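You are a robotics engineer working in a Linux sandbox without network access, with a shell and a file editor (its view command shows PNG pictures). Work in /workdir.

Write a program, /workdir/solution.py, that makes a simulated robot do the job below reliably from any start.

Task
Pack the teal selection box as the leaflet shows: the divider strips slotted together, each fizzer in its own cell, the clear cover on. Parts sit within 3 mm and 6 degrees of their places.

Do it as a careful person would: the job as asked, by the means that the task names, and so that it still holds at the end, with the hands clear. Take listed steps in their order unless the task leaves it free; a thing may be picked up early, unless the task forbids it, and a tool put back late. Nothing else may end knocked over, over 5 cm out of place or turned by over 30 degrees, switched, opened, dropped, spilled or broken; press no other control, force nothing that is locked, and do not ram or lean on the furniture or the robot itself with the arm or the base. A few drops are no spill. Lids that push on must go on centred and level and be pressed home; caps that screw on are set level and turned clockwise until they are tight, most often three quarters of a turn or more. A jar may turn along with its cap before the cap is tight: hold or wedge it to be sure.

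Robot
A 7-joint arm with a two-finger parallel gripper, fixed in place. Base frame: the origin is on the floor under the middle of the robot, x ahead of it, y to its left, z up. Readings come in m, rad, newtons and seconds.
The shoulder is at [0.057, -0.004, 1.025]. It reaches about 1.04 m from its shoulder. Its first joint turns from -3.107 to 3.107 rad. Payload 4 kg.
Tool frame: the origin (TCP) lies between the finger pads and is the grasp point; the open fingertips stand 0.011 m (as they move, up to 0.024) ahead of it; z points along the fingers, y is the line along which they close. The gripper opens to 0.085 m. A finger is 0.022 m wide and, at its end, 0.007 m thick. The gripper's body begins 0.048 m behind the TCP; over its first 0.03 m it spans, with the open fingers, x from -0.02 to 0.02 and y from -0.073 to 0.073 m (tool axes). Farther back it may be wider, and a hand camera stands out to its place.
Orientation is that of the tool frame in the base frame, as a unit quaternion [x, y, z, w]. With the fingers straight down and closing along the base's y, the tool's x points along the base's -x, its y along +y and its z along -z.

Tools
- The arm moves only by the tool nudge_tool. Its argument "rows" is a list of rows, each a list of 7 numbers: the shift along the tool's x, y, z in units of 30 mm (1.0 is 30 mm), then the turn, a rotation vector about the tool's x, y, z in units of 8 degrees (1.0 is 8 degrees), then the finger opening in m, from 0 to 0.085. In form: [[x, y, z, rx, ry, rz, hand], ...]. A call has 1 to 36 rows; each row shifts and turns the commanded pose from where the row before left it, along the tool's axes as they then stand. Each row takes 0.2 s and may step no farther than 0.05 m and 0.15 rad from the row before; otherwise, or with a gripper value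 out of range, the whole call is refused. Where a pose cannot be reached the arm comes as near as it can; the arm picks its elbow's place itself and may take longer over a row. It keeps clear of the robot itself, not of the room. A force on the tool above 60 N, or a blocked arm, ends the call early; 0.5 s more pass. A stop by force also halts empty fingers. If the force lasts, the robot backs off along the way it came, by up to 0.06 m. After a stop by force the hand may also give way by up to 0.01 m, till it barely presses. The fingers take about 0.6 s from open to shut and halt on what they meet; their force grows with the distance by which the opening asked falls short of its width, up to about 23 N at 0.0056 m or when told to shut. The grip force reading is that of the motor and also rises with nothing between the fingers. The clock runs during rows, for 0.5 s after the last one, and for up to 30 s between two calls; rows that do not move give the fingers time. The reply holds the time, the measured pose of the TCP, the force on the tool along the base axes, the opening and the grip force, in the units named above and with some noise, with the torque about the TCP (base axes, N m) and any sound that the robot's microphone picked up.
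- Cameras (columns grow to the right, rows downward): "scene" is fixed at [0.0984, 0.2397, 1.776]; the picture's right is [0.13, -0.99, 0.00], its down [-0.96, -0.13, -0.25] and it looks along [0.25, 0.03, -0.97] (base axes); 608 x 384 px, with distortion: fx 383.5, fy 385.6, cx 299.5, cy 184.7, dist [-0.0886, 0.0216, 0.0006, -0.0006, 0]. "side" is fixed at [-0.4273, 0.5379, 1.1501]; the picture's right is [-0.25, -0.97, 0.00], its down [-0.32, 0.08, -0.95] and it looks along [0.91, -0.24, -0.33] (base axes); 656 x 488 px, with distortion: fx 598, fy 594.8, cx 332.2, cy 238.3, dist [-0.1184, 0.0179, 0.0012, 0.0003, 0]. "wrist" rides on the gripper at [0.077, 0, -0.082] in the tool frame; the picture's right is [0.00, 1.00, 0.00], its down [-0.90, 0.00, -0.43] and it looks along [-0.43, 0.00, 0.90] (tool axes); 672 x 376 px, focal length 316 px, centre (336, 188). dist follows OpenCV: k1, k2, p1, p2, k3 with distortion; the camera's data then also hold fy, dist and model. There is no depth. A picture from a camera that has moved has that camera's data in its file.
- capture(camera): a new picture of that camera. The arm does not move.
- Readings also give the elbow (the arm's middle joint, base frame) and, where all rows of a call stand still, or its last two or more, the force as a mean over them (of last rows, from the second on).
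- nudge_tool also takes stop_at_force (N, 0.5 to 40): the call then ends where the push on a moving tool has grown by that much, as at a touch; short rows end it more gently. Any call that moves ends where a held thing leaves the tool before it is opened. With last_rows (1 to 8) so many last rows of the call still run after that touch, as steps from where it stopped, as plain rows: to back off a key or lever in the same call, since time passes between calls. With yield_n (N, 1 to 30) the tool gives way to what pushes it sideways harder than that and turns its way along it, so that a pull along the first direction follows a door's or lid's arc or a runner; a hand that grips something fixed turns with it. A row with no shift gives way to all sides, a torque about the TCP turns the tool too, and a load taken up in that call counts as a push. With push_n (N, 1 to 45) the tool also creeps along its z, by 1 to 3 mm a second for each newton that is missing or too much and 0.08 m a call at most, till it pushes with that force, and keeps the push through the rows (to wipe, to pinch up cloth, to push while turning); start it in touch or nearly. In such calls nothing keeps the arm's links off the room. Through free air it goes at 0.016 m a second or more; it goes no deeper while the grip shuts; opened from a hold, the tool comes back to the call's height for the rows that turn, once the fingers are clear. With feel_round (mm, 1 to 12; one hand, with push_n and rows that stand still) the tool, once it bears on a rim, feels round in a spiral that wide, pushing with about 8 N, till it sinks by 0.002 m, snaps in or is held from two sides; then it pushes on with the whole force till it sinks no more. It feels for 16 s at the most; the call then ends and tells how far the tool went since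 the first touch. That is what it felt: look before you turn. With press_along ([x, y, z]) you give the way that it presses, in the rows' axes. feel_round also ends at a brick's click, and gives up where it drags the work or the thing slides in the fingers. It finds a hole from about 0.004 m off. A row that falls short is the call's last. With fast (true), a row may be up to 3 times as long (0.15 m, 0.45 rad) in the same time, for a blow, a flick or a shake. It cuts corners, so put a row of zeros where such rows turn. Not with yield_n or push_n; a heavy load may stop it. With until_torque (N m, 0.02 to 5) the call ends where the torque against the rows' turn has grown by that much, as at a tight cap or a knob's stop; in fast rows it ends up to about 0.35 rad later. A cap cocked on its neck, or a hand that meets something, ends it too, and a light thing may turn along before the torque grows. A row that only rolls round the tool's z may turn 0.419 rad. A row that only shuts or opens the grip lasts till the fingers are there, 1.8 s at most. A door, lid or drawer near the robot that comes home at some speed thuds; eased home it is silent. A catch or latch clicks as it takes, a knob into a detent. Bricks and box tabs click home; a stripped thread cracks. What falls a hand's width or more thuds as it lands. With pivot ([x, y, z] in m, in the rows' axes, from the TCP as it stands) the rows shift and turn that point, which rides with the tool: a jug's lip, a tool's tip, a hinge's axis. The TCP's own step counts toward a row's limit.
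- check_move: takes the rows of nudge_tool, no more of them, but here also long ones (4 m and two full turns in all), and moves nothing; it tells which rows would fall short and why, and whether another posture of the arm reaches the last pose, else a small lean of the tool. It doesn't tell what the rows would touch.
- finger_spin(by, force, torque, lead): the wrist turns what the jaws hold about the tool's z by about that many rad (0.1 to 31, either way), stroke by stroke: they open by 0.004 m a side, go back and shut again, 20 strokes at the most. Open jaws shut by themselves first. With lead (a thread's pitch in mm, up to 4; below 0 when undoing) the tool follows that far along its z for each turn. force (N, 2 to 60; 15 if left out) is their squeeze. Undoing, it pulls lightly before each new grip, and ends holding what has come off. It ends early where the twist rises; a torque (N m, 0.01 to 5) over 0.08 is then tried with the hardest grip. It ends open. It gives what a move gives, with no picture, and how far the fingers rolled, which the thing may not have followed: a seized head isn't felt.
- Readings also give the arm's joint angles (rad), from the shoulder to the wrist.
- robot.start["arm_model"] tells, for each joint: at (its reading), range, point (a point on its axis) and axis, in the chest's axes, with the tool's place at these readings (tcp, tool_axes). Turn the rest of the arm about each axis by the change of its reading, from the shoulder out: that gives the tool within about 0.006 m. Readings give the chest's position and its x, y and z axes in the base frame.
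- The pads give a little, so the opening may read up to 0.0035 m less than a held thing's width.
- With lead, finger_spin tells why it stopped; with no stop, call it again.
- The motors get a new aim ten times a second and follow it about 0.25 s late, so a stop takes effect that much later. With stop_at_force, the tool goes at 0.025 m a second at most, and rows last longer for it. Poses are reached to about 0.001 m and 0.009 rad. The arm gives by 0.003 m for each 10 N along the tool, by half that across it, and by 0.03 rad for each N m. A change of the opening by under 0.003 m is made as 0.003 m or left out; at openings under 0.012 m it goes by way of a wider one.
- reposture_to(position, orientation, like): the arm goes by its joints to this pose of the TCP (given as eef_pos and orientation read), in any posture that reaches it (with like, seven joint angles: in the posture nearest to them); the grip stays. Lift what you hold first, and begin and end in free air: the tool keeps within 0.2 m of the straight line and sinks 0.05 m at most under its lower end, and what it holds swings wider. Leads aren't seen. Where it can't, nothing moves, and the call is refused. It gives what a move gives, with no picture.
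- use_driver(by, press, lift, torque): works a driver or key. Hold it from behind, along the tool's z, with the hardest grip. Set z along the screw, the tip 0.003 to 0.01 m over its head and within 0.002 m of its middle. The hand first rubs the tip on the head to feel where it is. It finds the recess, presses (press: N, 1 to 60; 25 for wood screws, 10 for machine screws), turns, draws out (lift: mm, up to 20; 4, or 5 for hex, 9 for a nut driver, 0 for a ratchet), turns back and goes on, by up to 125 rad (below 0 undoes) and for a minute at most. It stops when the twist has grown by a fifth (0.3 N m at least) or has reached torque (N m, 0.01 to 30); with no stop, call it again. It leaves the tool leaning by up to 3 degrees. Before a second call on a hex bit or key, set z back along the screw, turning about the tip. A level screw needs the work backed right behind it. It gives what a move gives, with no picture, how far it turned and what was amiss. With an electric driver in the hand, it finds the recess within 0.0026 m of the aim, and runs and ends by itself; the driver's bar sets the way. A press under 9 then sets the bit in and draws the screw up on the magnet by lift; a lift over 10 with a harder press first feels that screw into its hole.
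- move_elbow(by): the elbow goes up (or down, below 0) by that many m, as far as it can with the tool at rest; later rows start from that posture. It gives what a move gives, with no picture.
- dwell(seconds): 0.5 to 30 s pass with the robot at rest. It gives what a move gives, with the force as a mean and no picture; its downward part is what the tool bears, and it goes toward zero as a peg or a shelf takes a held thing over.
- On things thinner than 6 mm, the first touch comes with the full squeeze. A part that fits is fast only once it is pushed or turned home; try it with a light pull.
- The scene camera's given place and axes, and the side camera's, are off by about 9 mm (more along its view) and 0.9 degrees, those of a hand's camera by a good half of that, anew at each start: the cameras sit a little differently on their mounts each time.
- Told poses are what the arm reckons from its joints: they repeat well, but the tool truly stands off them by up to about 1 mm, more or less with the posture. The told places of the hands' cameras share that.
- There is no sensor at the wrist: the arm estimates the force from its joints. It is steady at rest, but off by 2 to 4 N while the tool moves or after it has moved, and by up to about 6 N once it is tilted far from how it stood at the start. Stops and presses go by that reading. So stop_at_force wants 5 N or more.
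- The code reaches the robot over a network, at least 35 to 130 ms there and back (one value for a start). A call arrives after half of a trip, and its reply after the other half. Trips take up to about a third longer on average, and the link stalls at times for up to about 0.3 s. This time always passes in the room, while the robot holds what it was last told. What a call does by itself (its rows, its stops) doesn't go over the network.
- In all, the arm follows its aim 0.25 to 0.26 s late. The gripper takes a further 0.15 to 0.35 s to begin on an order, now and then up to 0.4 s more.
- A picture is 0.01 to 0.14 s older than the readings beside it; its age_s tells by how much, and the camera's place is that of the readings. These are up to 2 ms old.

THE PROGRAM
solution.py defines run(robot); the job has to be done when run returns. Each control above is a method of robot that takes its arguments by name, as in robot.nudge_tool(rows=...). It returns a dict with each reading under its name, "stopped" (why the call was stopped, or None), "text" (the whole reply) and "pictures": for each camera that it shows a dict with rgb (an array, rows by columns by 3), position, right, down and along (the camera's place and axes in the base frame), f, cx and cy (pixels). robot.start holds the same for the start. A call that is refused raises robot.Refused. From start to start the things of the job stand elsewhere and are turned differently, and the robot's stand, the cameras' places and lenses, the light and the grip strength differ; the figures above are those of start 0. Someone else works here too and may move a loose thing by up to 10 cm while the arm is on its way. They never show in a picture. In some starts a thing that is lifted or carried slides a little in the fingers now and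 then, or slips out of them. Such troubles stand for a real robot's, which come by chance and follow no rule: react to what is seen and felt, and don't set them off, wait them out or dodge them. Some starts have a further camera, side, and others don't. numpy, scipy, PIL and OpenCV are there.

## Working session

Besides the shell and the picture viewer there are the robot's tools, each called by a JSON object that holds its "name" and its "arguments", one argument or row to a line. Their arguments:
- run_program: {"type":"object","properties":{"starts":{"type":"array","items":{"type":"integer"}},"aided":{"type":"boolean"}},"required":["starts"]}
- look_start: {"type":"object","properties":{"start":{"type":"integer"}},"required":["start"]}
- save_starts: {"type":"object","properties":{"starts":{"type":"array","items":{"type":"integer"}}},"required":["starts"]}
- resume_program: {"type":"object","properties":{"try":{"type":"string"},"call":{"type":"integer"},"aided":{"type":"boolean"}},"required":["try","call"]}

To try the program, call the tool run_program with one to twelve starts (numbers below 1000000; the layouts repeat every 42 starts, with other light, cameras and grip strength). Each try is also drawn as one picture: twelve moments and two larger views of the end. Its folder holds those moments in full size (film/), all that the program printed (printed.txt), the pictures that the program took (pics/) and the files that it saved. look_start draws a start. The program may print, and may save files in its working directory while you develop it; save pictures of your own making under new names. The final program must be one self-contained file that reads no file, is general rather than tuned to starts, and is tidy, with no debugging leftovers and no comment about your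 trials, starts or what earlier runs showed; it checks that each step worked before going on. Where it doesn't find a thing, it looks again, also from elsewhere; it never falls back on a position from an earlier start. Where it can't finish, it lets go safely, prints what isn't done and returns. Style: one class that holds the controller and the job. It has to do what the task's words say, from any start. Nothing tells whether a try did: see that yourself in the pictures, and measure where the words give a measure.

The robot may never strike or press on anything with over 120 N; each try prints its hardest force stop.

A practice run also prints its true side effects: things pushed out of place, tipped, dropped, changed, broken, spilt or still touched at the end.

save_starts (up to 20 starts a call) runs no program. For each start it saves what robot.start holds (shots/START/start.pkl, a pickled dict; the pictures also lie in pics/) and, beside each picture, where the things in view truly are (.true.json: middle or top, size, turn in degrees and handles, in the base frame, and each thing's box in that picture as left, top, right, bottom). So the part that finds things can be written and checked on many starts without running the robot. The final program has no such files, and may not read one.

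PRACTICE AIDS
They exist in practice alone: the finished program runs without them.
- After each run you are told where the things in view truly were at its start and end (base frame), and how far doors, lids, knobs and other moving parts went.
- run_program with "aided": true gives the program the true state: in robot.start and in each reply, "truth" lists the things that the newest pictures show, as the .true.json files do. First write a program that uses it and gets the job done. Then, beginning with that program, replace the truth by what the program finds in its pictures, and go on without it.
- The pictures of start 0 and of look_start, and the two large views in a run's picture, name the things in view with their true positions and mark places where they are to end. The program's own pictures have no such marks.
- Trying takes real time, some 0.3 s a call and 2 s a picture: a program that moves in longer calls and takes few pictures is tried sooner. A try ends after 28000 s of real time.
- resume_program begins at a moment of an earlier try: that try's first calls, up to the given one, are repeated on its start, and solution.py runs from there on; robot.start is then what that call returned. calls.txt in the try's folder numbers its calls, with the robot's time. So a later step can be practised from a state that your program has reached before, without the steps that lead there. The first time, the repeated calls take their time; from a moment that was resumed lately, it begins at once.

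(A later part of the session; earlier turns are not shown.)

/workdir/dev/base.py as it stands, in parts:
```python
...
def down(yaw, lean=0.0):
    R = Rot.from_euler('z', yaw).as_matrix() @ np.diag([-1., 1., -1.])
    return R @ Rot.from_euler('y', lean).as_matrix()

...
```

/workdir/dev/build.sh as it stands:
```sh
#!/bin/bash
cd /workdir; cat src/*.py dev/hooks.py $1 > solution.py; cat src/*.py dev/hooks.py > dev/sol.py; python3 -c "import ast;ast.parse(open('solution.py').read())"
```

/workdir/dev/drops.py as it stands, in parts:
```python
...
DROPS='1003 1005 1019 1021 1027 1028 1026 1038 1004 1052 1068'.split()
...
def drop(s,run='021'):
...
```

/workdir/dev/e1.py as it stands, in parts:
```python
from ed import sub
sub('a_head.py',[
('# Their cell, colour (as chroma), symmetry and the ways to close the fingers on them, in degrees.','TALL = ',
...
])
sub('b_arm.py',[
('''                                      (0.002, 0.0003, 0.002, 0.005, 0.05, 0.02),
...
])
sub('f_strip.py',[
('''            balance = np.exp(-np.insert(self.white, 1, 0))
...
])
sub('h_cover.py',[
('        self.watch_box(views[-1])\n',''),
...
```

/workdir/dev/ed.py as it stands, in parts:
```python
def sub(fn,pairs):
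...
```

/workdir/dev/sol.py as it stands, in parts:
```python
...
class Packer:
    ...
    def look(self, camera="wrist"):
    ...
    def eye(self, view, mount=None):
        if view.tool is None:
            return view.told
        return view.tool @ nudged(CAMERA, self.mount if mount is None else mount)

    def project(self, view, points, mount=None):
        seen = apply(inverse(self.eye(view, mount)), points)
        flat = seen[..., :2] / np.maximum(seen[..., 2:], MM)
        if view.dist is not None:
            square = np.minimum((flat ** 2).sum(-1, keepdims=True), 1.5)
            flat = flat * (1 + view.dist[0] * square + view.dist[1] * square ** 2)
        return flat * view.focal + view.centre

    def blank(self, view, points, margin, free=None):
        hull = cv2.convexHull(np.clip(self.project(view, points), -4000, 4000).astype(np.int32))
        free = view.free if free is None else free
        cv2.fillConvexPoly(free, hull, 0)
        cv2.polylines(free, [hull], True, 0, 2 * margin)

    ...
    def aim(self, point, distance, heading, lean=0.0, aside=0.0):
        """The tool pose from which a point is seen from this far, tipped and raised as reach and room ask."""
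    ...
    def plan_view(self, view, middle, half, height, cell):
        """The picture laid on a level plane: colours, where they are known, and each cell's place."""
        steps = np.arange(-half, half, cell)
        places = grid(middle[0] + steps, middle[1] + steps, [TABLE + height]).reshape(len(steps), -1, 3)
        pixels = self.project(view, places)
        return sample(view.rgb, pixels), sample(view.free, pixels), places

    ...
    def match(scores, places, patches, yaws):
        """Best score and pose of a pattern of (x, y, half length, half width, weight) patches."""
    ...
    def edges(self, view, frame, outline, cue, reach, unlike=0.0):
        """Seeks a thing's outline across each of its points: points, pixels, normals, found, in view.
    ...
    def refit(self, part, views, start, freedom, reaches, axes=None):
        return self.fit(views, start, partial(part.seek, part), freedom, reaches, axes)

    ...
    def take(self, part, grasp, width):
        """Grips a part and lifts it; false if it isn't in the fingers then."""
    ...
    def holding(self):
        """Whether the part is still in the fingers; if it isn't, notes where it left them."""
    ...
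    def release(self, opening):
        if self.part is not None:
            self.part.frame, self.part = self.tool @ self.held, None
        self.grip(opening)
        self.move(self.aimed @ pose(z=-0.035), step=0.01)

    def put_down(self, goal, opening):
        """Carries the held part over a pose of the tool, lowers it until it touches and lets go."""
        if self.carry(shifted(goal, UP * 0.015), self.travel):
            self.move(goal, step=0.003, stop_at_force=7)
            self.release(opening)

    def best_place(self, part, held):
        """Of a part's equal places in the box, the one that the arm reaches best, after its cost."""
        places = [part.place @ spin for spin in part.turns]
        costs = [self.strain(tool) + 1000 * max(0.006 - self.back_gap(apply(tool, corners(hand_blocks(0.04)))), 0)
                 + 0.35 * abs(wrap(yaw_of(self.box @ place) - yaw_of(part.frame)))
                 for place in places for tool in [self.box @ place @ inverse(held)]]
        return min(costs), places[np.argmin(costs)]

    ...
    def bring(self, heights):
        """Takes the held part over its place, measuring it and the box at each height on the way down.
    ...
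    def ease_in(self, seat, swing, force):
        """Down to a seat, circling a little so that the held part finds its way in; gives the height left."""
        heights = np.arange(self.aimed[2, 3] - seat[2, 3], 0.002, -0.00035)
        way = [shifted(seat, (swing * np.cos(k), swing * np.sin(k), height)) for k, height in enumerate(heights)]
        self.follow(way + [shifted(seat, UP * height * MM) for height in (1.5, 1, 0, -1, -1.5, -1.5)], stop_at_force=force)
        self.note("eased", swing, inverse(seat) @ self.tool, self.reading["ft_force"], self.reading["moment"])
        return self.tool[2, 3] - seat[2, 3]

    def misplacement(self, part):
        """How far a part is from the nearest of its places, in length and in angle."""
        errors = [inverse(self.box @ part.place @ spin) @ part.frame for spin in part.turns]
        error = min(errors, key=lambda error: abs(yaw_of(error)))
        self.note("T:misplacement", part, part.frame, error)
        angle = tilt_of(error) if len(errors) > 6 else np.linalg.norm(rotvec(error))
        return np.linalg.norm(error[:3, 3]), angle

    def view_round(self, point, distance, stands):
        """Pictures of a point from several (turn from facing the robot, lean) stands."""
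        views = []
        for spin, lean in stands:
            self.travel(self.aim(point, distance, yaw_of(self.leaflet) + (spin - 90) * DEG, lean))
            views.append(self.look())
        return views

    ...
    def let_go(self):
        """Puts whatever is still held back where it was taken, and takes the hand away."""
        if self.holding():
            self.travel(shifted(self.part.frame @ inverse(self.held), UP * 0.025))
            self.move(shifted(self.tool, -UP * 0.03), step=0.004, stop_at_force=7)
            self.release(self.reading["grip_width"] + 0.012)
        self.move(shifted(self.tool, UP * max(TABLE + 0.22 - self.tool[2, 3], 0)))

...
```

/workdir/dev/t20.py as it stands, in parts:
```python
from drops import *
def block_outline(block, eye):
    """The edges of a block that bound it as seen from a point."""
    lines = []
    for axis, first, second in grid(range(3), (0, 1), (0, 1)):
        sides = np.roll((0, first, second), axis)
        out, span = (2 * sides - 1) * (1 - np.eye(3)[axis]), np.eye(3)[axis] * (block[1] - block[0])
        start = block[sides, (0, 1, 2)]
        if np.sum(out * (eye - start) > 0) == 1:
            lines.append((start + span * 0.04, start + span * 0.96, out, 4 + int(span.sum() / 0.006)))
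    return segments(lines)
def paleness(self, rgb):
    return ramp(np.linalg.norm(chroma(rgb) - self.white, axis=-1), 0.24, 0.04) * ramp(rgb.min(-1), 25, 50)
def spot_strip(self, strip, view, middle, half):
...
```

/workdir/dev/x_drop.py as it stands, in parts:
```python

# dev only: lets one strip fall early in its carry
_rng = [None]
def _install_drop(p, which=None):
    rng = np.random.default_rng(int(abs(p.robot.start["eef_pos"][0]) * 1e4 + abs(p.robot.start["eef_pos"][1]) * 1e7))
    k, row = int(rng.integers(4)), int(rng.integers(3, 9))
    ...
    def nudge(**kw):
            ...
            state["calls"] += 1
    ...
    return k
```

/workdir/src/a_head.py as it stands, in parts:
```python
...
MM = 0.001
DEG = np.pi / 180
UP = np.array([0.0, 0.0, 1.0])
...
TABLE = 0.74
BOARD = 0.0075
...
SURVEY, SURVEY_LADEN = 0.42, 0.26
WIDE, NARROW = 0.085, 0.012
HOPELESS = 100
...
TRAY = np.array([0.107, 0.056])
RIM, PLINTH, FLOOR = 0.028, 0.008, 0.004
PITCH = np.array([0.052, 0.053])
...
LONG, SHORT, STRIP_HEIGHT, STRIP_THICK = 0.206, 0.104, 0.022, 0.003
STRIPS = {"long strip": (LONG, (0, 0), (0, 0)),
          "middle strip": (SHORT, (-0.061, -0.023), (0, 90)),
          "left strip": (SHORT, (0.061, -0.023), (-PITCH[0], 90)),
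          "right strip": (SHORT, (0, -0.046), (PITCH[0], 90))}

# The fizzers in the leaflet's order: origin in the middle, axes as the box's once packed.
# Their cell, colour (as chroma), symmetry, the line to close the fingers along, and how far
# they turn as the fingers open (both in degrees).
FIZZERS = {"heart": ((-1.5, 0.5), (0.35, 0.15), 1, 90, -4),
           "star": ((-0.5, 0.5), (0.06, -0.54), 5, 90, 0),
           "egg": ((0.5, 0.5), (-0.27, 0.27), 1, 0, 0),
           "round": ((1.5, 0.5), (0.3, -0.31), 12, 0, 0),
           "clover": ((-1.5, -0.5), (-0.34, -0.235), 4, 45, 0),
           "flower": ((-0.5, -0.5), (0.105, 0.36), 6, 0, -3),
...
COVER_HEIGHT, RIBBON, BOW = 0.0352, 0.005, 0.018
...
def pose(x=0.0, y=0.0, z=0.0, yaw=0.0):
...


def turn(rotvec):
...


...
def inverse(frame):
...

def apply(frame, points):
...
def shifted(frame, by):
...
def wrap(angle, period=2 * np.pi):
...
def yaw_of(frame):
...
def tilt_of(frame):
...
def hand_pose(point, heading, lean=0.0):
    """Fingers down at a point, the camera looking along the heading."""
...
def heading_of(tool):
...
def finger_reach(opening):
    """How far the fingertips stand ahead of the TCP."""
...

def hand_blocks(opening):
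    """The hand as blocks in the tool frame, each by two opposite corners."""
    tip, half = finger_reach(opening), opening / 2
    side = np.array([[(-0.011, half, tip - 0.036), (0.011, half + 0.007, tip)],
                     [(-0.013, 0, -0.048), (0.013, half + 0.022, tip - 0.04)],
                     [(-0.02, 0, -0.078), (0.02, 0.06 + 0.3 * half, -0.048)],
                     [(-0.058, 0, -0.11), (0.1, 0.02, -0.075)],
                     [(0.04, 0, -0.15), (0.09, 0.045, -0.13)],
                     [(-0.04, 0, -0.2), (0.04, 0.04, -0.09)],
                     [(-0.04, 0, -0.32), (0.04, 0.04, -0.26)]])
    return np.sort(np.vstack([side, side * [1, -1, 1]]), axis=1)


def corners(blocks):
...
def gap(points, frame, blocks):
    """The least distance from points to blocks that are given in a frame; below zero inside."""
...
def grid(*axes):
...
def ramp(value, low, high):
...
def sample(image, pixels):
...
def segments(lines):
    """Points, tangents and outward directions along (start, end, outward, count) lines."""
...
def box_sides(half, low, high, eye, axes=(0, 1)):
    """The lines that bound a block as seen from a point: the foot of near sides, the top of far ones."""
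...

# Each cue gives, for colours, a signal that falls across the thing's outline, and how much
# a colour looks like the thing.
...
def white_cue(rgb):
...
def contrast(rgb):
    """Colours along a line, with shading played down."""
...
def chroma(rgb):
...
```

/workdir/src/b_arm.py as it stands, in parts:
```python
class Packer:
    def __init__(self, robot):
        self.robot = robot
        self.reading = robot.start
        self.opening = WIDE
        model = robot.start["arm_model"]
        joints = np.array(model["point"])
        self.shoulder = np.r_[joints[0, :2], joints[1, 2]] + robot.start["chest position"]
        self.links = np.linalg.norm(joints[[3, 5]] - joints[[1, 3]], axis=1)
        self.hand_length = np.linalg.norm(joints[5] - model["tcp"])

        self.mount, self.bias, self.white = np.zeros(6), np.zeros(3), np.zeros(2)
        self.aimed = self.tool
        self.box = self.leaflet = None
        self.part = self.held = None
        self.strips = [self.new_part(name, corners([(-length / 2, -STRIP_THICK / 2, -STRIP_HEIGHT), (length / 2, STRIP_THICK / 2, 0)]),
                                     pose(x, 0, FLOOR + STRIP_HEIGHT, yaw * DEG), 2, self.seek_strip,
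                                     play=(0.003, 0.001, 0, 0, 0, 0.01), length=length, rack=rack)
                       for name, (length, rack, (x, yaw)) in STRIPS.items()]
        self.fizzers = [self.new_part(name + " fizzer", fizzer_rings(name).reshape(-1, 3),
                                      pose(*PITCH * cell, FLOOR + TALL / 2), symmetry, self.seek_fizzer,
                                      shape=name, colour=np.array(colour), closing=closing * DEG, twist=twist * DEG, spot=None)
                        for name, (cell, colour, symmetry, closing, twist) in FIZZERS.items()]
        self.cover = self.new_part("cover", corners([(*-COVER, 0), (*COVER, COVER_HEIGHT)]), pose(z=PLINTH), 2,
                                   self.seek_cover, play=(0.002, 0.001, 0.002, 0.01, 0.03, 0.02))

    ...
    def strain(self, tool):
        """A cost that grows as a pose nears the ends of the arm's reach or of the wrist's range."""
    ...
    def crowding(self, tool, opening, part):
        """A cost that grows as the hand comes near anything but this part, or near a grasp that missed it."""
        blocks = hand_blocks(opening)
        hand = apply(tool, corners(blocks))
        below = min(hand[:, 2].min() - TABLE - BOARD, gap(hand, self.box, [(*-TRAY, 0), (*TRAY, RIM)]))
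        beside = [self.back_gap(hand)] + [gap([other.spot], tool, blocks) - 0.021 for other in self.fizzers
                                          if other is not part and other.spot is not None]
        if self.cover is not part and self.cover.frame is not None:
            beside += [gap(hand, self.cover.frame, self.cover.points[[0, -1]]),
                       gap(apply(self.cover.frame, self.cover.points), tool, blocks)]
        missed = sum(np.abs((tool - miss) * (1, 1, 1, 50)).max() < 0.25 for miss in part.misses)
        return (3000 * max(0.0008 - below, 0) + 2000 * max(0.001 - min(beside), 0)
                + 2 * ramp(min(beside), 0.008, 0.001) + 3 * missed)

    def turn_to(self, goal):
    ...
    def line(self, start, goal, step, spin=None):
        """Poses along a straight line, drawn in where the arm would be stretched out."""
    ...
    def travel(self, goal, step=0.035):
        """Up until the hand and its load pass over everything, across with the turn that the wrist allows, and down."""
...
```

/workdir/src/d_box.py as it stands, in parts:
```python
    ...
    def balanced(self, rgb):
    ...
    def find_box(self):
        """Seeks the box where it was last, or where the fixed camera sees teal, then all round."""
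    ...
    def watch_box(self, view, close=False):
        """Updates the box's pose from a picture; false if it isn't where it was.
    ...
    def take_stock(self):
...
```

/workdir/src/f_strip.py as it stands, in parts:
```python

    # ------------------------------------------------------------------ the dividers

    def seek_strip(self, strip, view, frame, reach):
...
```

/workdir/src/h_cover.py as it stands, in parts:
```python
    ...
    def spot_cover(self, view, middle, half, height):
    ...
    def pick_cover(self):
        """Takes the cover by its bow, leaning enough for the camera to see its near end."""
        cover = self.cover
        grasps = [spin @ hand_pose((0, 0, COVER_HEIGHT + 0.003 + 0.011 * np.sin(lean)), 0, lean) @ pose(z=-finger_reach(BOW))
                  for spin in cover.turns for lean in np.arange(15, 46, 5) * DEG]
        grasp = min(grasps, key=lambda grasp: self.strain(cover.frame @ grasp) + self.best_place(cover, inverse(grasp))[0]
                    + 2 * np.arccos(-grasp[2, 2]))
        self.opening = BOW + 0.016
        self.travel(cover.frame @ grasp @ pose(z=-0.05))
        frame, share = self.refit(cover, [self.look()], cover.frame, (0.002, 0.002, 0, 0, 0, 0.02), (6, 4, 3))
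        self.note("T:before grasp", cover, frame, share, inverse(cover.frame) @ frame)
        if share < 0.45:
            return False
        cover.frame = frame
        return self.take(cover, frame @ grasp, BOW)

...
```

View /workdir/dev/m.png

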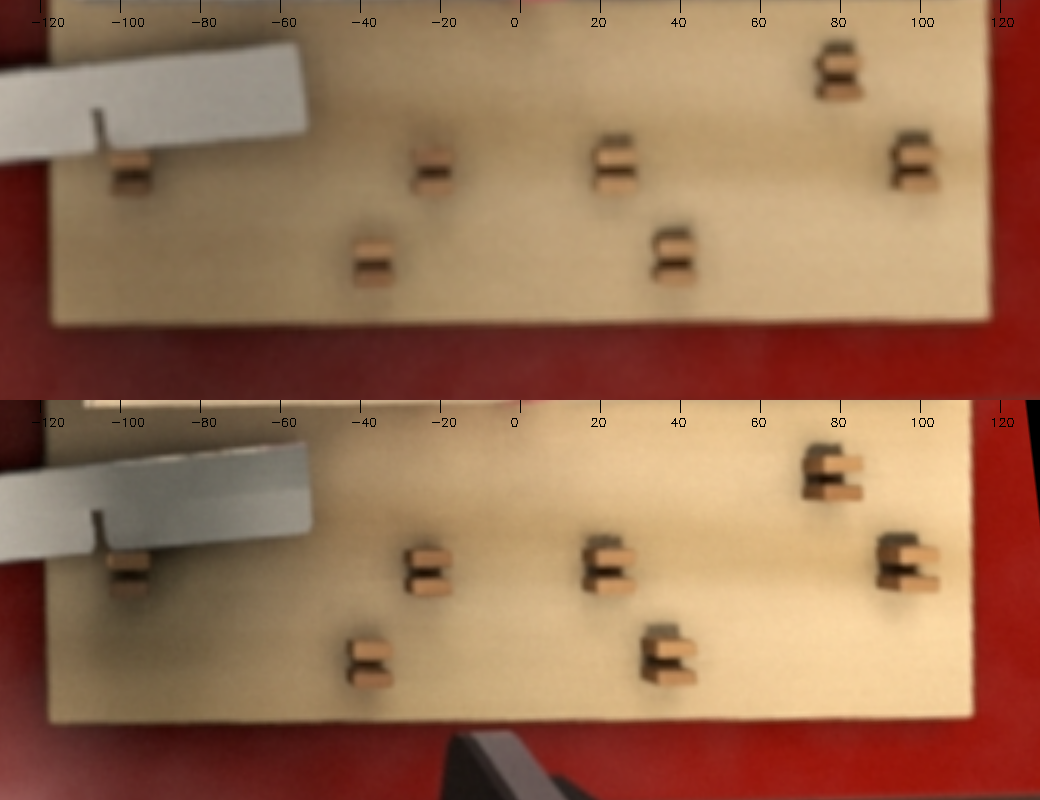

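```bash
cd /workdir; rm -rf src_old4; cp -r src src_old4; cd dev; python3 - <<'E'
from ed import sub
sub('a_head.py',[
('''          "right strip": (SHORT, (0, -0.046), (PITCH[0], 90))}
''','''          "right strip": (SHORT, (0, -0.046), (PITCH[0], 90))}

# What the fingers have to keep off as they take a strip, as blocks in the rack's frame and in the box's.
RACK_BLOCKS = [[(-0.12, -0.062, -0.04), (0.12, 0.14, -STRIP_HEIGHT)]] + [
    np.add([(-0.008, -0.006, -0.04), (0.008, 0.006, -0.014)], (x + side * 0.375 * length, y, 0))
    for length, (x, y), _ in STRIPS.values() for side in (1, -1)]
BOX_BLOCKS = [[(-1, -1, -0.02), (1, 1, 0)], [(*-TRAY, -0.02), (*TRAY, FLOOR)]] + [
    np.sort(np.multiply([(*inner, -0.02), (*TRAY + out, top)], (side, side, 1)), axis=0)
    for inner in (TRAY * (-1, 1) - 0.004, TRAY * (1, -1) - 0.004) for out, top in ((0, RIM), (0.005, PLINTH)) for side in (1, -1)]
'''),
('''# Each cue gives''','''def block_outline(block, eye):
    """The edges of a block that bound it as seen from a point."""
    lines = []
    for axis, first, second in grid(range(3), (0, 1), (0, 1)):
        sides, along = np.roll((0, first, second), axis), np.eye(3)[axis]
        start, span, out = block[sides, (0, 1, 2)], along * (block[1] - block[0]), (2 * sides - 1) * (1 - along)
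        if np.sum(out * (eye - start) > 0) == 1:
            lines.append((start + span * 0.04, start + span * 0.96, out, 4 + int(span.sum() / 0.006)))
    return segments(lines)


# Each cue gives''')])
sub('b_arm.py',[('self.box = self.leaflet = None','self.box = self.leaflet = self.rack = None'),
('''        missed = sum(np.abs((tool - miss) * (1, 1, 1, 50)).max() < 0.25 for miss in part.misses)
        return (3000 * max(0.0008 - below, 0) + 2000 * max(0.001 - min(beside), 0)
                + 2 * ramp(min(beside), 0.008, 0.001) + 3 * missed)
''','''        missed = sum(np.abs((tool - miss) * (1, 1, 1, 50)).max() < 0.25 for miss in part.misses)
        return (3000 * (self.snags(tool, opening, part) if part in self.strips else max(0.0008 - below, 0))
                + 2000 * max(0.001 - min(beside), 0) + 2 * ramp(min(beside), 0.008, 0.001) + 3 * missed)
''')])
sub('f_strip.py',[
('''    # ------------------------------------------------------------------ the dividers
''',None,'''    # ------------------------------------------------------------------ seeing the strips

    def paleness(self, rgb):
        return ramp(np.linalg.norm(chroma(rgb) - self.white, axis=-1), 0.24, 0.04) * ramp(rgb.min(-1), 25, 50)

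    def seek_whole_strip(self, strip, view, frame, reach):
        outline = block_outline(strip.points[[0, -1]], apply(inverse(frame), self.eye(view)[:3, 3]))
        return self.edges(view, frame, outline, lambda rgb: (contrast(self.balanced(rgb)), self.paleness(rgb)), reach, 0.5)

    def seek_strip(self, strip, view, frame, reach):
        """Seeks the whole outline of a held or fallen strip, and the top edge of one that stands."""
        half, side = strip.length / 2, STRIP_THICK / 2
        if strip is self.part:
            outline = box_sides((half, side), -STRIP_HEIGHT, 0, apply(inverse(frame), self.eye(view)[:3, 3]))
            return self.edges(view, frame, outline, lambda rgb: (contrast(self.balanced(rgb)), white_cue(rgb)[1]), reach)
        if frame[2, 2] < 0.7:
            return self.seek_whole_strip(strip, view, frame, reach)
        stops = [-half, half]
        if strip.length == LONG:
            stops = np.sort(np.r_[stops, grid(PITCH[0] * np.arange(-1, 2), [-0.0026, 0.0026]).sum(1)])
        lines = []
        for a, b in np.reshape(stops, (-1, 2)):
            lines += [((a + 0.003, s * side, 0), (b - 0.003, s * side, 0), (0, s, 0), int((b - a) / 0.004)) for s in (1, -1)]
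            lines += [((x, -side / 3, 0), (x, side / 3, 0), (s, 0, 0), 4) for x, s in ((a, -1), (b, 1))]
        return self.edges(view, frame, segments(lines), white_cue, reach)

    def find_rack(self):
        """Finds the strips on their board, by the pattern of their top edges."""
        patches = [(strip.rack[0], strip.rack[1] + aside, strip.length / 2, 0.0015, weight / 4)
                   for strip in self.strips for aside, weight in ((0, 1), (0.008, -0.24), (-0.008, -0.24))]
        for across in (0.3, 0.2, 0.4, -0.3):
            point = self.box[:3, 3] + across * self.leaflet[:3, 0] - 0.04 * self.leaflet[:3, 1]
            view, = self.view_round(point, 0.36, [(0, 0.3)])
            self.blank(view, apply(self.box, corners([(*-TRAY, 0), (*TRAY, RIM)])), 3)
            rgb, free, places = self.plan_view(view, point, 0.25, BOARD + STRIP_HEIGHT, 0.0012)
            low = np.log(rgb.min(-1) + 20)
            ridge = ramp(low - cv2.morphologyEx(low, cv2.MORPH_OPEN, np.ones((6, 6))), 0.05, 0.35) * free
            score, self.rack = self.match(ridge, places, patches, yaw_of(self.leaflet) + np.arange(-24, 25, 1.5) * DEG)
            self.note("rack", score, self.rack)
            if score > 0.4:
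                for strip in self.strips:
                    strip.frame = self.rack @ pose(*strip.rack)
                score, frame = self.spot_cover(view, point, 0.3, BOARD)
                self.note("T:cover spot", self.cover, frame, score)
                self.cover.frame = frame if score > 0.45 else None
                return
        raise RuntimeError("the divider strips were not found")

    def spot_strip(self, strip, view, middle):
        """The best score and pose of a pale bar of a strip's length in front of the leaflet."""
        fits, half = [], strip.length / 2
        for height in (0.012, 0.035):
            rgb, free, places = self.plan_view(view, middle, 0.22, height, 0.002)
            scores = self.paleness(rgb) ** 2 * free * (apply(inverse(self.leaflet), places)[..., 1] < -0.012)
            for width in (0.002, 0.005, 0.01):
                patches = [(0, 0, half, width, 1)] + [(0, s * (width + 0.005), half, 0.003, -0.4) for s in (1, -1)]
                patches += [(s * (half + 0.012), 0, 0.008, width, -0.1) for s in (1, -1)]
                fits.append(self.match(scores, places, patches, np.arange(0, 180, 2) * DEG))
        return max(fits, key=lambda fit: fit[0])

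    def measure_strip(self, strip, views, spot, eye):
        """The best of all poses along the ray to a spot, with the slots on the side where they show, and its share."""
        ray = (spot[:3, 3] - eye) / (spot[2, 3] - eye[2])
        guesses = [shifted(spot, ray * (TABLE + height - spot[2, 3])) @ turn([0, pitch, 0]) @ pose(z=STRIP_HEIGHT / 2) @ rolled(roll)
                   for height, pitch, roll in grid((0.008, 0.02, 0.032, 0.044), (-0.2, 0, 0.2), np.arange(4) * 45 * DEG)]
        fit = partial(self.fit, views, seek=partial(self.seek_whole_strip, strip), freedom=(0.01, 0.01, 0.01, 0.2, 0.1, 0.05))
        fits = sorted((fit(guess, reaches=(18, 12, 8)) for guess in guesses), key=lambda fit: -fit[1])
        frame, share = max((fit(frame, reaches=(12, 8, 5, 3, 3)) for frame, _ in fits[:8]), key=lambda fit: fit[1])
        slots = grid(PITCH[0] * np.arange(-1, 2), [0], [-0.005]) if strip.length == LONG else np.array([(0, 0, 0.005 - STRIP_HEIGHT)])
        across_slots = slots[:, None] + np.outer((-0.006, 0, 0.006), (1, 0, 0))

        def slots_shown(frame):
            colours = np.array([sample(view.rgb, self.project(view, apply(frame, across_slots))) for view in views])
            return np.linalg.norm(np.diff(colours, axis=2), axis=3).min(2).mean() + 4 * frame[2, 2]

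        self.note("slots", slots_shown(frame), slots_shown(frame @ rolled(np.pi)))
        return max(frame, frame @ rolled(np.pi), key=slots_shown), share

    def find_strip(self, strip):
        """Finds a strip that has been moved or has fallen, however it rests."""
        def masked(views):
            for view in views:
                for other in self.strips:
                    if other is not strip:
                        self.blank(view, apply(self.box @ other.place if other.packed else other.frame, other.points), 3)
            return views

        self.opening = WIDE
        for frame in (strip.frame, self.rack, self.box):
            point = np.r_[frame[:2, 3], TABLE + 0.02]
            top, = self.view_round(point, 0.33, [(0, 0.3)])
            if not self.watch_box(top, frame is not strip.frame):
                self.find_box()
            masked([top])
            for _ in range(3):
                score, spot = self.spot_strip(strip, top, point)
                self.note("strip spot", score, spot)
                if score < 0.35:
                    break
                views = self.view_round(spot[:3, 3], 0.22, [(0, 0.75), (-70, -0.1), (0, -0.1), (70, -0.1)])
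                found, share = self.measure_strip(strip, masked(views), spot, self.eye(top)[:3, 3])
                self.note("T:loose strip", strip, found, share)
                if share > 0.6:
                    strip.frame = found
                    return
                self.blank(top, apply(spot, strip.points * (1, 3, 0)), 3)
        raise RuntimeError("the " + strip.name + " was not found")

    # ------------------------------------------------------------------ fitting the dividers

    def snags(self, tool, opening, strip):
        """How deep the fingertips would go into the table, the box, the rack or the other strips."""
        across = np.outer((1, -1), opening / 2 + np.linspace(0, 0.007, 3)).ravel()
        tips = apply(tool, grid(np.linspace(-0.011, 0.011, 8), across, [finger_reach(opening)]))
        things = [(self.box, BOX_BLOCKS), (self.rack, RACK_BLOCKS)]
        things += [(other.frame, other.points[[0, -1]] * (1, 2, 1)) for other in self.strips if other is not strip]
        things += [] if self.cover.frame is None else [(self.cover.frame, self.cover.points[[0, -1]])]
        return sum(max(0.0005 - gap(tips, *thing), 0) for thing in things)

    def on_rims(self, strip, roll):
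        """The two like poses of a strip that bridges the half of the box that is filled last, its top rolled inward."""
        frame = turn([0, -roll, 0]) @ pose(z=STRIP_HEIGHT / 2, yaw=np.pi / 2)
        near_side = -np.sign(self.box[:2, 1] @ self.box[:2, 3])
        frame = shifted(frame, (0.062, near_side * PITCH[1] / 2, RIM - apply(frame, strip.points)[:, 2].min()))
        return [self.box @ frame @ spin for spin in strip.turns]

    def set_on_rims(self, roll, opening):
        goal = min((frame @ inverse(self.held) for frame in self.on_rims(self.part, roll)), key=self.strain)
        self.put_down(shifted(goal, -UP * 0.001), opening)

    def reach_strip(self, strip, options, opening):
        """Brings the fingers over the best of (cost, grasp in the strip's frame), measuring the strip on the way.

        Gives that grasp, or None if the strip isn't there."""
        def total(option):
            tool = strip.frame @ option[1]
            return option[0] + self.strain(tool) + self.crowding(tool, opening, strip)

        option = min(options, key=total)
        self.note("strip grasp", total(option), option[0], option[1])
        if total(option) > HOPELESS / 2:
            raise RuntimeError("the " + strip.name + " is out of the fingers' reach")
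        self.opening = opening
        for move, back, up, doubt in ((self.travel, 0.02, 0.07, 0.006), (self.move, 0, 0.026, 0.002)):
            move(strip.frame @ option[1] @ pose(x=back, z=-up))
            frame, share = self.refit(strip, [self.look()], strip.frame, (doubt, doubt, 0, 0, 0, 6 * doubt), (8, 5, 3, 3), pose())
            self.note("T:strip", strip, frame, share, inverse(strip.frame) @ frame)
            if share < 0.5:
                return None
            strip.frame = frame
        return option[1]

    def take_standing(self, strip):
        """Takes a standing strip by its faces, and puts it in if its near end is then right under the camera.

        Otherwise it is stood on the box's rims for a better grip, or laid there if it is upside down."""
        flipped = strip.frame[2, 2] < 0
        ends = (0.07, 0.034, 0.022)
        grasps = {(end, lean, k): rolled(np.pi * flipped) @ spin @ pinch(end - strip.length / 2, -0.0125, lean, 0)
                  for end in ends for lean in np.arange(0, 31, 5) * DEG for k, spin in enumerate(strip.turns)}
        options = [(2 * lean + 8 * (end != ends[0]) + (0 if flipped else self.best_place(strip, inverse(grasp))[0]), grasp)
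                   for (end, lean, _), grasp in grasps.items()]
        grasp = self.reach_strip(strip, options, NARROW)
        if grasp is None or not self.take(strip, strip.frame @ grasp, STRIP_THICK):
            return
        if flipped:
            self.set_on_rims(-135 * DEG, SCOOP)
        elif any(grasp is other for key, other in grasps.items() if key[0] == ends[0]):
            self.insert_strip()
        else:
            self.set_on_rims(0, NARROW)

    def take_lying(self, strip):
        """Takes a lying strip by its edges and lays it across the box's rims, where a finger can get under it."""
        middle = strip.frame @ pose(z=-STRIP_HEIGHT / 2)
        level = pose(*middle[:3, 3], yaw_of(middle)) @ turn([0, -np.arcsin(middle[2, 0]), 0])
        _, across, up = apply(inverse(level) @ strip.frame, strip.points).T
        options = []
        for along, (depth, cost) in [(x, d) for x in np.arange(-0.4, 0.41, 0.05) * strip.length for d in ((0.0005, 2), (-0.003, 0))]:
            for spin in strip.turns:
                grasp = inverse(strip.frame) @ level @ spin @ pinch(along, up.min() + depth, 0, np.ptp(across))
                after = min(self.strain(frame @ grasp) for frame in self.on_rims(strip, 90 * DEG))
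                options.append((cost + after + 40 * abs(along), grasp))
        grasp = self.reach_strip(strip, options, np.ptp(across) + 0.008)
        if grasp is not None and self.take(strip, strip.frame @ grasp, np.ptp(across)):
            self.set_on_rims(90 * DEG, np.ptp(across) + 0.008)

    def scoop_up(self, strip):
        """Rolls a strip that lies on the rims into a grip by its faces, from under its top edge, and stands it there."""
        about_foot = pose(z=-STRIP_HEIGHT) @ turn([np.sign(strip.frame[2, 1]) * 45 * DEG, 0, 0]) @ pose(z=STRIP_HEIGHT)
        near_row = apply(inverse(strip.frame), self.on_rims(strip, 90 * DEG)[0][:3, 3])[0]
        grasp = self.reach_strip(strip, [(0, about_foot @ pose(near_row) @ spin @ pinch(0, -0.015, 0, 0)) for spin in strip.turns], SCOOP)
        if grasp is not None:
            tool, strip.frame = strip.frame @ grasp, strip.frame @ about_foot
            if self.take(strip, tool, STRIP_THICK):
                self.set_on_rims(0, NARROW)

    def move_strip(self, strip):
        """Takes a measured strip to its place, or a step nearer to standing free."""
        if abs(strip.frame[2, 1]) < 0.7:
            self.take_standing(strip)
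        elif any(np.abs((strip.frame - frame) * (1, 1, 1, 20)).max() < 0.25 for frame in self.on_rims(strip, 90 * DEG)):
            self.scoop_up(strip)
        else:
            self.take_lying(strip)

    def insert_strip(self):
        for swing in (0.0008, 0.0014, 0.002):
            seat = self.bring((0.07, 0.03))
            if seat is None:
                return
            self.move(shifted(seat, UP * 0.026))
            if self.ease_in(seat, swing, 10) < 0.008 or not self.holding():
                break
        self.release(NARROW)

    def check_strip(self, strip):
        """Measures a strip in the box from both sides; true if it is seated."""
        seat = self.box @ strip.place
        heading = min((yaw_of(seat), yaw_of(seat) + np.pi), key=lambda a: abs(wrap(a - heading_of(self.tool))))
        views = []
        for aside in (-0.06, 0.06):
            self.travel(self.aim(seat[:3, 3], 0.1 + strip.length / 2, heading, 0.25, aside))
            views.append(self.look())
            if not self.watch_box(views[-1]):
                self.find_box()
        frame, share = self.refit(strip, views, self.box @ strip.place, (0.002, 0.002, 0.003, 0, 0.03, 0.02), (6, 4, 3, 3))
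        self.note("check", share)
        if share < 0.5:
            return False
        strip.frame = frame
        length, angle = self.misplacement(strip)
        return length < 0.0025 and angle * strip.length < 0.003

    def pack_strip(self, strip):
        for _ in range(12):
            self.move_strip(strip)
            strip.packed = self.misplacement(strip)[0] < 0.012 and self.check_strip(strip)
            if strip.packed:
                return
            self.find_strip(strip)
        raise RuntimeError("the " + strip.name + " could not be seated")

    def fit_dividers(self):
        self.find_rack()
        for strip in self.strips:
            self.pack_strip(strip)
''')])
sub('a_head.py',[('WIDE, NARROW = 0.085, 0.012','WIDE, SCOOP, NARROW = 0.085, 0.044, 0.012'),
('''def hand_blocks(opening):''','''def pinch(along, depth, lean, width):
    """The tool's pose with the fingers shut to a width, their tips down to a depth, leaning along x."""
    return hand_pose((along, 0, depth + 0.011 * np.sin(lean)), 0, lean) @ pose(z=-finger_reach(width))


def rolled(angle):
    """A strip's roll about its middle line."""
    return pose(z=-STRIP_HEIGHT / 2) @ turn([angle, 0, 0]) @ pose(z=STRIP_HEIGHT / 2)


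def hand_blocks(opening):''')])
sub('h_cover.py',[('''spin @ hand_pose((0, 0, COVER_HEIGHT + 0.003 + 0.011 * np.sin(lean)), 0, lean) @ pose(z=-finger_reach(BOW))
                  for''','''spin @ pinch(0, COVER_HEIGHT + 0.003, lean, BOW) for''')])
E
cat > x_drop2.py <<'E'
def _main(p):
    k = _install_drop(p)
    p.take_stock(); p.find_rack()
    try:
        for strip in p.strips[:k + 1]: p.pack_strip(strip)
        print("seated", k)
    except RuntimeError as e: print("FAILED", e)
    p.let_go()
E
cat x_drop.py x_drop2.py > x_tmp.py; ./build.sh dev/x_tmp.py
cat > t22.py <<'E'
from drops import *
for s in sys.argv[1:] or DROPS:
    p,V,st,(c,yaw,tilt)=drop(s); p.rack=p.strips[0].home; p.reading=V[-1].reading
    for v in V[-4:]:
        for o in p.strips:
            if o is not st: p.blank(v,apply(o.frame,o.points),3)
    pt=np.r_[st.frame[:2,3],TABLE]
    sc,spot=p.spot_strip(st,V[-4],pt); fr,sh=p.measure_strip(st,V[-3:],spot,p.eye(V[-4])[:3,3])
    print(s,'spot %.2f share %.2f'%(sc,sh),(apply(fr,(0,0,-0.011))-c)/MM,'tilt %.1f / %d'%(tilt_of(fr)/DEG,tilt))
    st.frame=fr
    class Stop(Exception): pass
    def tr(goal): 
        t=goal@pose(x=-0.02,z=0.07); print('    tool z',t[:3,2],'tip h %.1f'%((apply(t,(0,0,finger_reach(p.opening)))[2]-TABLE)/MM),'snag %.1f'%(p.snags(t,p.opening,st)/MM),'strain %.2f'%p.strain(t)); raise Stop
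    p.travel=tr; t0=time.time()
    try: p.move_strip(st)
    except Stop: pass
    st.frame=p.on_rims(st,90*DEG)[0]
    try: p.move_strip(st)
    except Stop: pass
    print('    %.1fs'%(time.time()-t0))
E
python3 t22.py
```

```text
slots 79.95 12.12
1003 spot 0.79 share 0.93 [ 0.529 -0.513  1.961] tilt 16.9 / 16
strip grasp 0.89 0.43 <-33.0 0.0 11.8 | 0.00 180.00 0.00>
    tool z [ 0.196 -0.215 -0.957] tip h 52.9 snag 0.0 strain 0.47
strip grasp 211.53 0 <0.0 22.1 0.1 | 135.00 -0.00 0.00>Traceback (most recent call last):
  File "/workdir/dev/t22.py", line 18, in <module>
    try: p.move_strip(st)
         ~~~~~~~~~~~~^^^^
  File "/workdir/dev/sol.py", line 1076, in move_strip
    self.scoop_up(strip)
    ~~~~~~~~~~~~~^^^^^^^
  File "/workdir/dev/sol.py", line 1065, in scoop_up
    grasp = self.reach_strip(strip, [(0, about_foot @ pose(near_row) @ spin @ pinch(0, -0.015, 0, 0)) for spin in strip.turns], SCOOP)
  File "/workdir/dev/sol.py", line 1015, in reach_strip
    raise RuntimeError("the " + strip.name + " is out of the fingers' reach")
RuntimeError: the long strip is out of the fingers' reach
```

```bash
cd /workdir/dev; sed -i 's/turn(\[np.sign(strip.frame\[2, 1\]) \* 45/turn([-np.sign(strip.frame[2, 1]) * 45/' ../src/f_strip.py; ./build.sh dev/x_tmp.py; python3 t22.py
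```

```text
slots 79.95 12.12
1003 spot 0.79 share 0.93 [ 0.529 -0.513  1.961] tilt 16.9 / 16
strip grasp 0.89 0.43 <-33.0 0.0 11.8 | 0.00 180.00 0.00>
    tool z [ 0.196 -0.215 -0.957] tip h 52.9 snag 0.0 strain 0.47
strip grasp 0.18 0 <0.0 -22.1 0.1 | -135.00 0.00 0.00>
    tool z [ 0.501 -0.499 -0.707] tip h 36.1 snag 0.0 strain 0.18
    0.1s
slots 89.02 15.94
1005 spot 0.58 share 0.93 [1.453 0.39  0.348] tilt 10.9 / 11
strip grasp 0.89 0.42 <-33.0 0.0 11.8 | 0.00 180.00 0.00>
    tool z [ 0.135 -0.134 -0.982] tip h 38.9 snag 0.0 strain 0.47
strip grasp 0.25 0 <0.0 -22.1 0.1 | -135.00 0.00 0.00>
    tool z [ 0.512 -0.488 -0.707] tip h 36.1 snag 0.0 strain 0.25
    0.1s
slots 8.23 44.93
1019 spot 0.64 share 0.73 [-1.851 -0.548 -1.344] tilt 0.7 / 0
strip grasp 9.09 8.49 <81.0 -0.0 11.8 | 180.00 -0.00 0.00>
    tool z [ 0.001 -0.012 -1.   ] tip h 15.2 snag 0.0 strain 0.60
strip grasp 0.22 0 <0.0 -22.1 0.1 | -135.00 0.00 0.00>
    tool z [ 0.453 -0.543 -0.707] tip h 36.1 snag 0.0 strain 0.22
    0.1s
slots 16.62 84.69
1021 spot 0.61 share 0.91 [0.739 0.341 0.796] tilt 11.8 / 11
strip grasp 0.86 0.41 <-33.0 0.0 11.8 | 0.00 180.00 0.00>
    tool z [ 0.152 -0.137 -0.979] tip h 40.9 snag 0.0 strain 0.45
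strip grasp 0.26 0 <0.0 -22.1 0.1 | -135.00 0.00 0.00>
    tool z [ 0.536 -0.461 -0.707] tip h 36.1 snag 0.0 strain 0.26
    0.1s
slots 194.94 3.23
1027 spot 0.74 share 0.91 [0.493 0.567 0.909] tilt 92.4 / 90
strip grasp 2.05 1.71 <41.2 19.2 -11.8 | -0.00 -124.54 129.96>
    tool z [-0.008  0.008 -1.   ] tip h 41.0 snag 0.0 strain 0.34
strip grasp 0.30 0 <0.0 -22.1 0.1 | -135.00 0.00 0.00>
    tool z [ 0.43  -0.561 -0.707] tip h 36.1 snag 0.0 strain 0.30
    0.1s
slots 7.36 223.21
1028 spot 0.87 share 0.94 [-0.105 -0.862  0.252] tilt 89.5 / 88
strip grasp 0.87 0.21 <5.2 -19.6 -10.8 | -90.55 -0.00 0.00>
    tool z [ 0.072 -0.027 -0.997] tip h 9.8 snag 0.0 strain 0.65
strip grasp 0.23 0 <0.0 -22.1 0.1 | -135.00 0.00 0.00>
    tool z [ 0.428 -0.563 -0.707] tip h 36.1 snag 0.0 strain 0.23
    0.1s
slots 0.68 70.95
1026 spot 0.82 share 0.95 [-1.099  0.028  0.948] tilt 0.2 / 0
strip grasp 0.52 0.35 <-18.0 0.0 11.8 | 180.00 -0.00 0.00>
    tool z [ 0.     0.003 -1.   ] tip h 38.2 snag 0.0 strain 0.17
strip grasp 0.20 0 <0.0 -22.1 0.1 | -135.00 0.00 0.00>
    tool z [ 0.564 -0.427 -0.707] tip h 36.1 snag 0.0 strain 0.20
    0.1s
slots -1.98 9.58
1038 spot 0.92 share 0.97 [-0.223  0.705  0.978] tilt 6.1 / 6
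strip grasp 0.80 0.53 <18.0 0.0 11.8 | 0.00 180.00 0.00>
    tool z [-0.075  0.076 -0.994] tip h 25.2 snag 0.0 strain 0.27
strip grasp 0.21 0 <0.0 -22.1 0.1 | -135.00 0.00 0.00>
    tool z [ 0.476 -0.523 -0.707] tip h 36.1 snag 0.0 strain 0.21
    0.1s
slots 198.69 9.05
1004 spot 0.92 share 0.93 [0.876 0.401 0.745] tilt 92.7 / 90
strip grasp 2.35 0.13 <-0.0 19.1 -11.9 | 0.00 124.28 -130.21>
    tool z [-0.004  0.005 -1.   ] tip h 13.3 snag 0.0 strain 0.31
strip grasp 0.25 0 <0.0 -22.1 0.1 | -135.00 0.00 0.00>
    tool z [ 0.505 -0.495 -0.707] tip h 36.1 snag 0.0 strain 0.25
    0.1s
slots 277.79 16.28
1052 spot 0.96 share 0.94 [-0.235 -0.625  0.312] tilt 83.9 / 87
strip grasp 4.43 2.63 <-15.6 21.9 -8.6 | 0.00 -133.90 120.29>
    tool z [-0.087  0.026 -0.996] tip h 11.3 snag 0.5 strain 0.20
strip grasp 0.24 0 <0.0 -22.1 0.1 | -135.00 0.00 0.00>
    tool z [ 0.524 -0.475 -0.707] tip h 36.1 snag 0.0 strain 0.24
    0.1s
slots 139.90 13.40
1068 spot 0.95 share 0.96 [-1.162 -0.705  0.761] tilt 71.8 / 73
strip grasp 3.59 1.08 <-26.0 15.5 -5.8 | 0.00 -146.02 105.25>
    tool z [ 0.116 -0.099 -0.988] tip h 11.5 snag 0.0 strain 0.41
strip grasp 0.20 0 <0.0 -22.1 0.1 | -135.00 0.00 0.00>
    tool z [ 0.562 -0.429 -0.707] tip h 36.1 snag 0.0 strain 0.20
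    0.1s
```

```bash
cd /workdir/dev; sed -i 's/((0.0005, 2), (-0.003, 0))/((-0.0003, 2), (-0.004, 0))/' ../src/f_strip.py; ./build.sh dev/x_tmp.py
```

```text
(no output)
```

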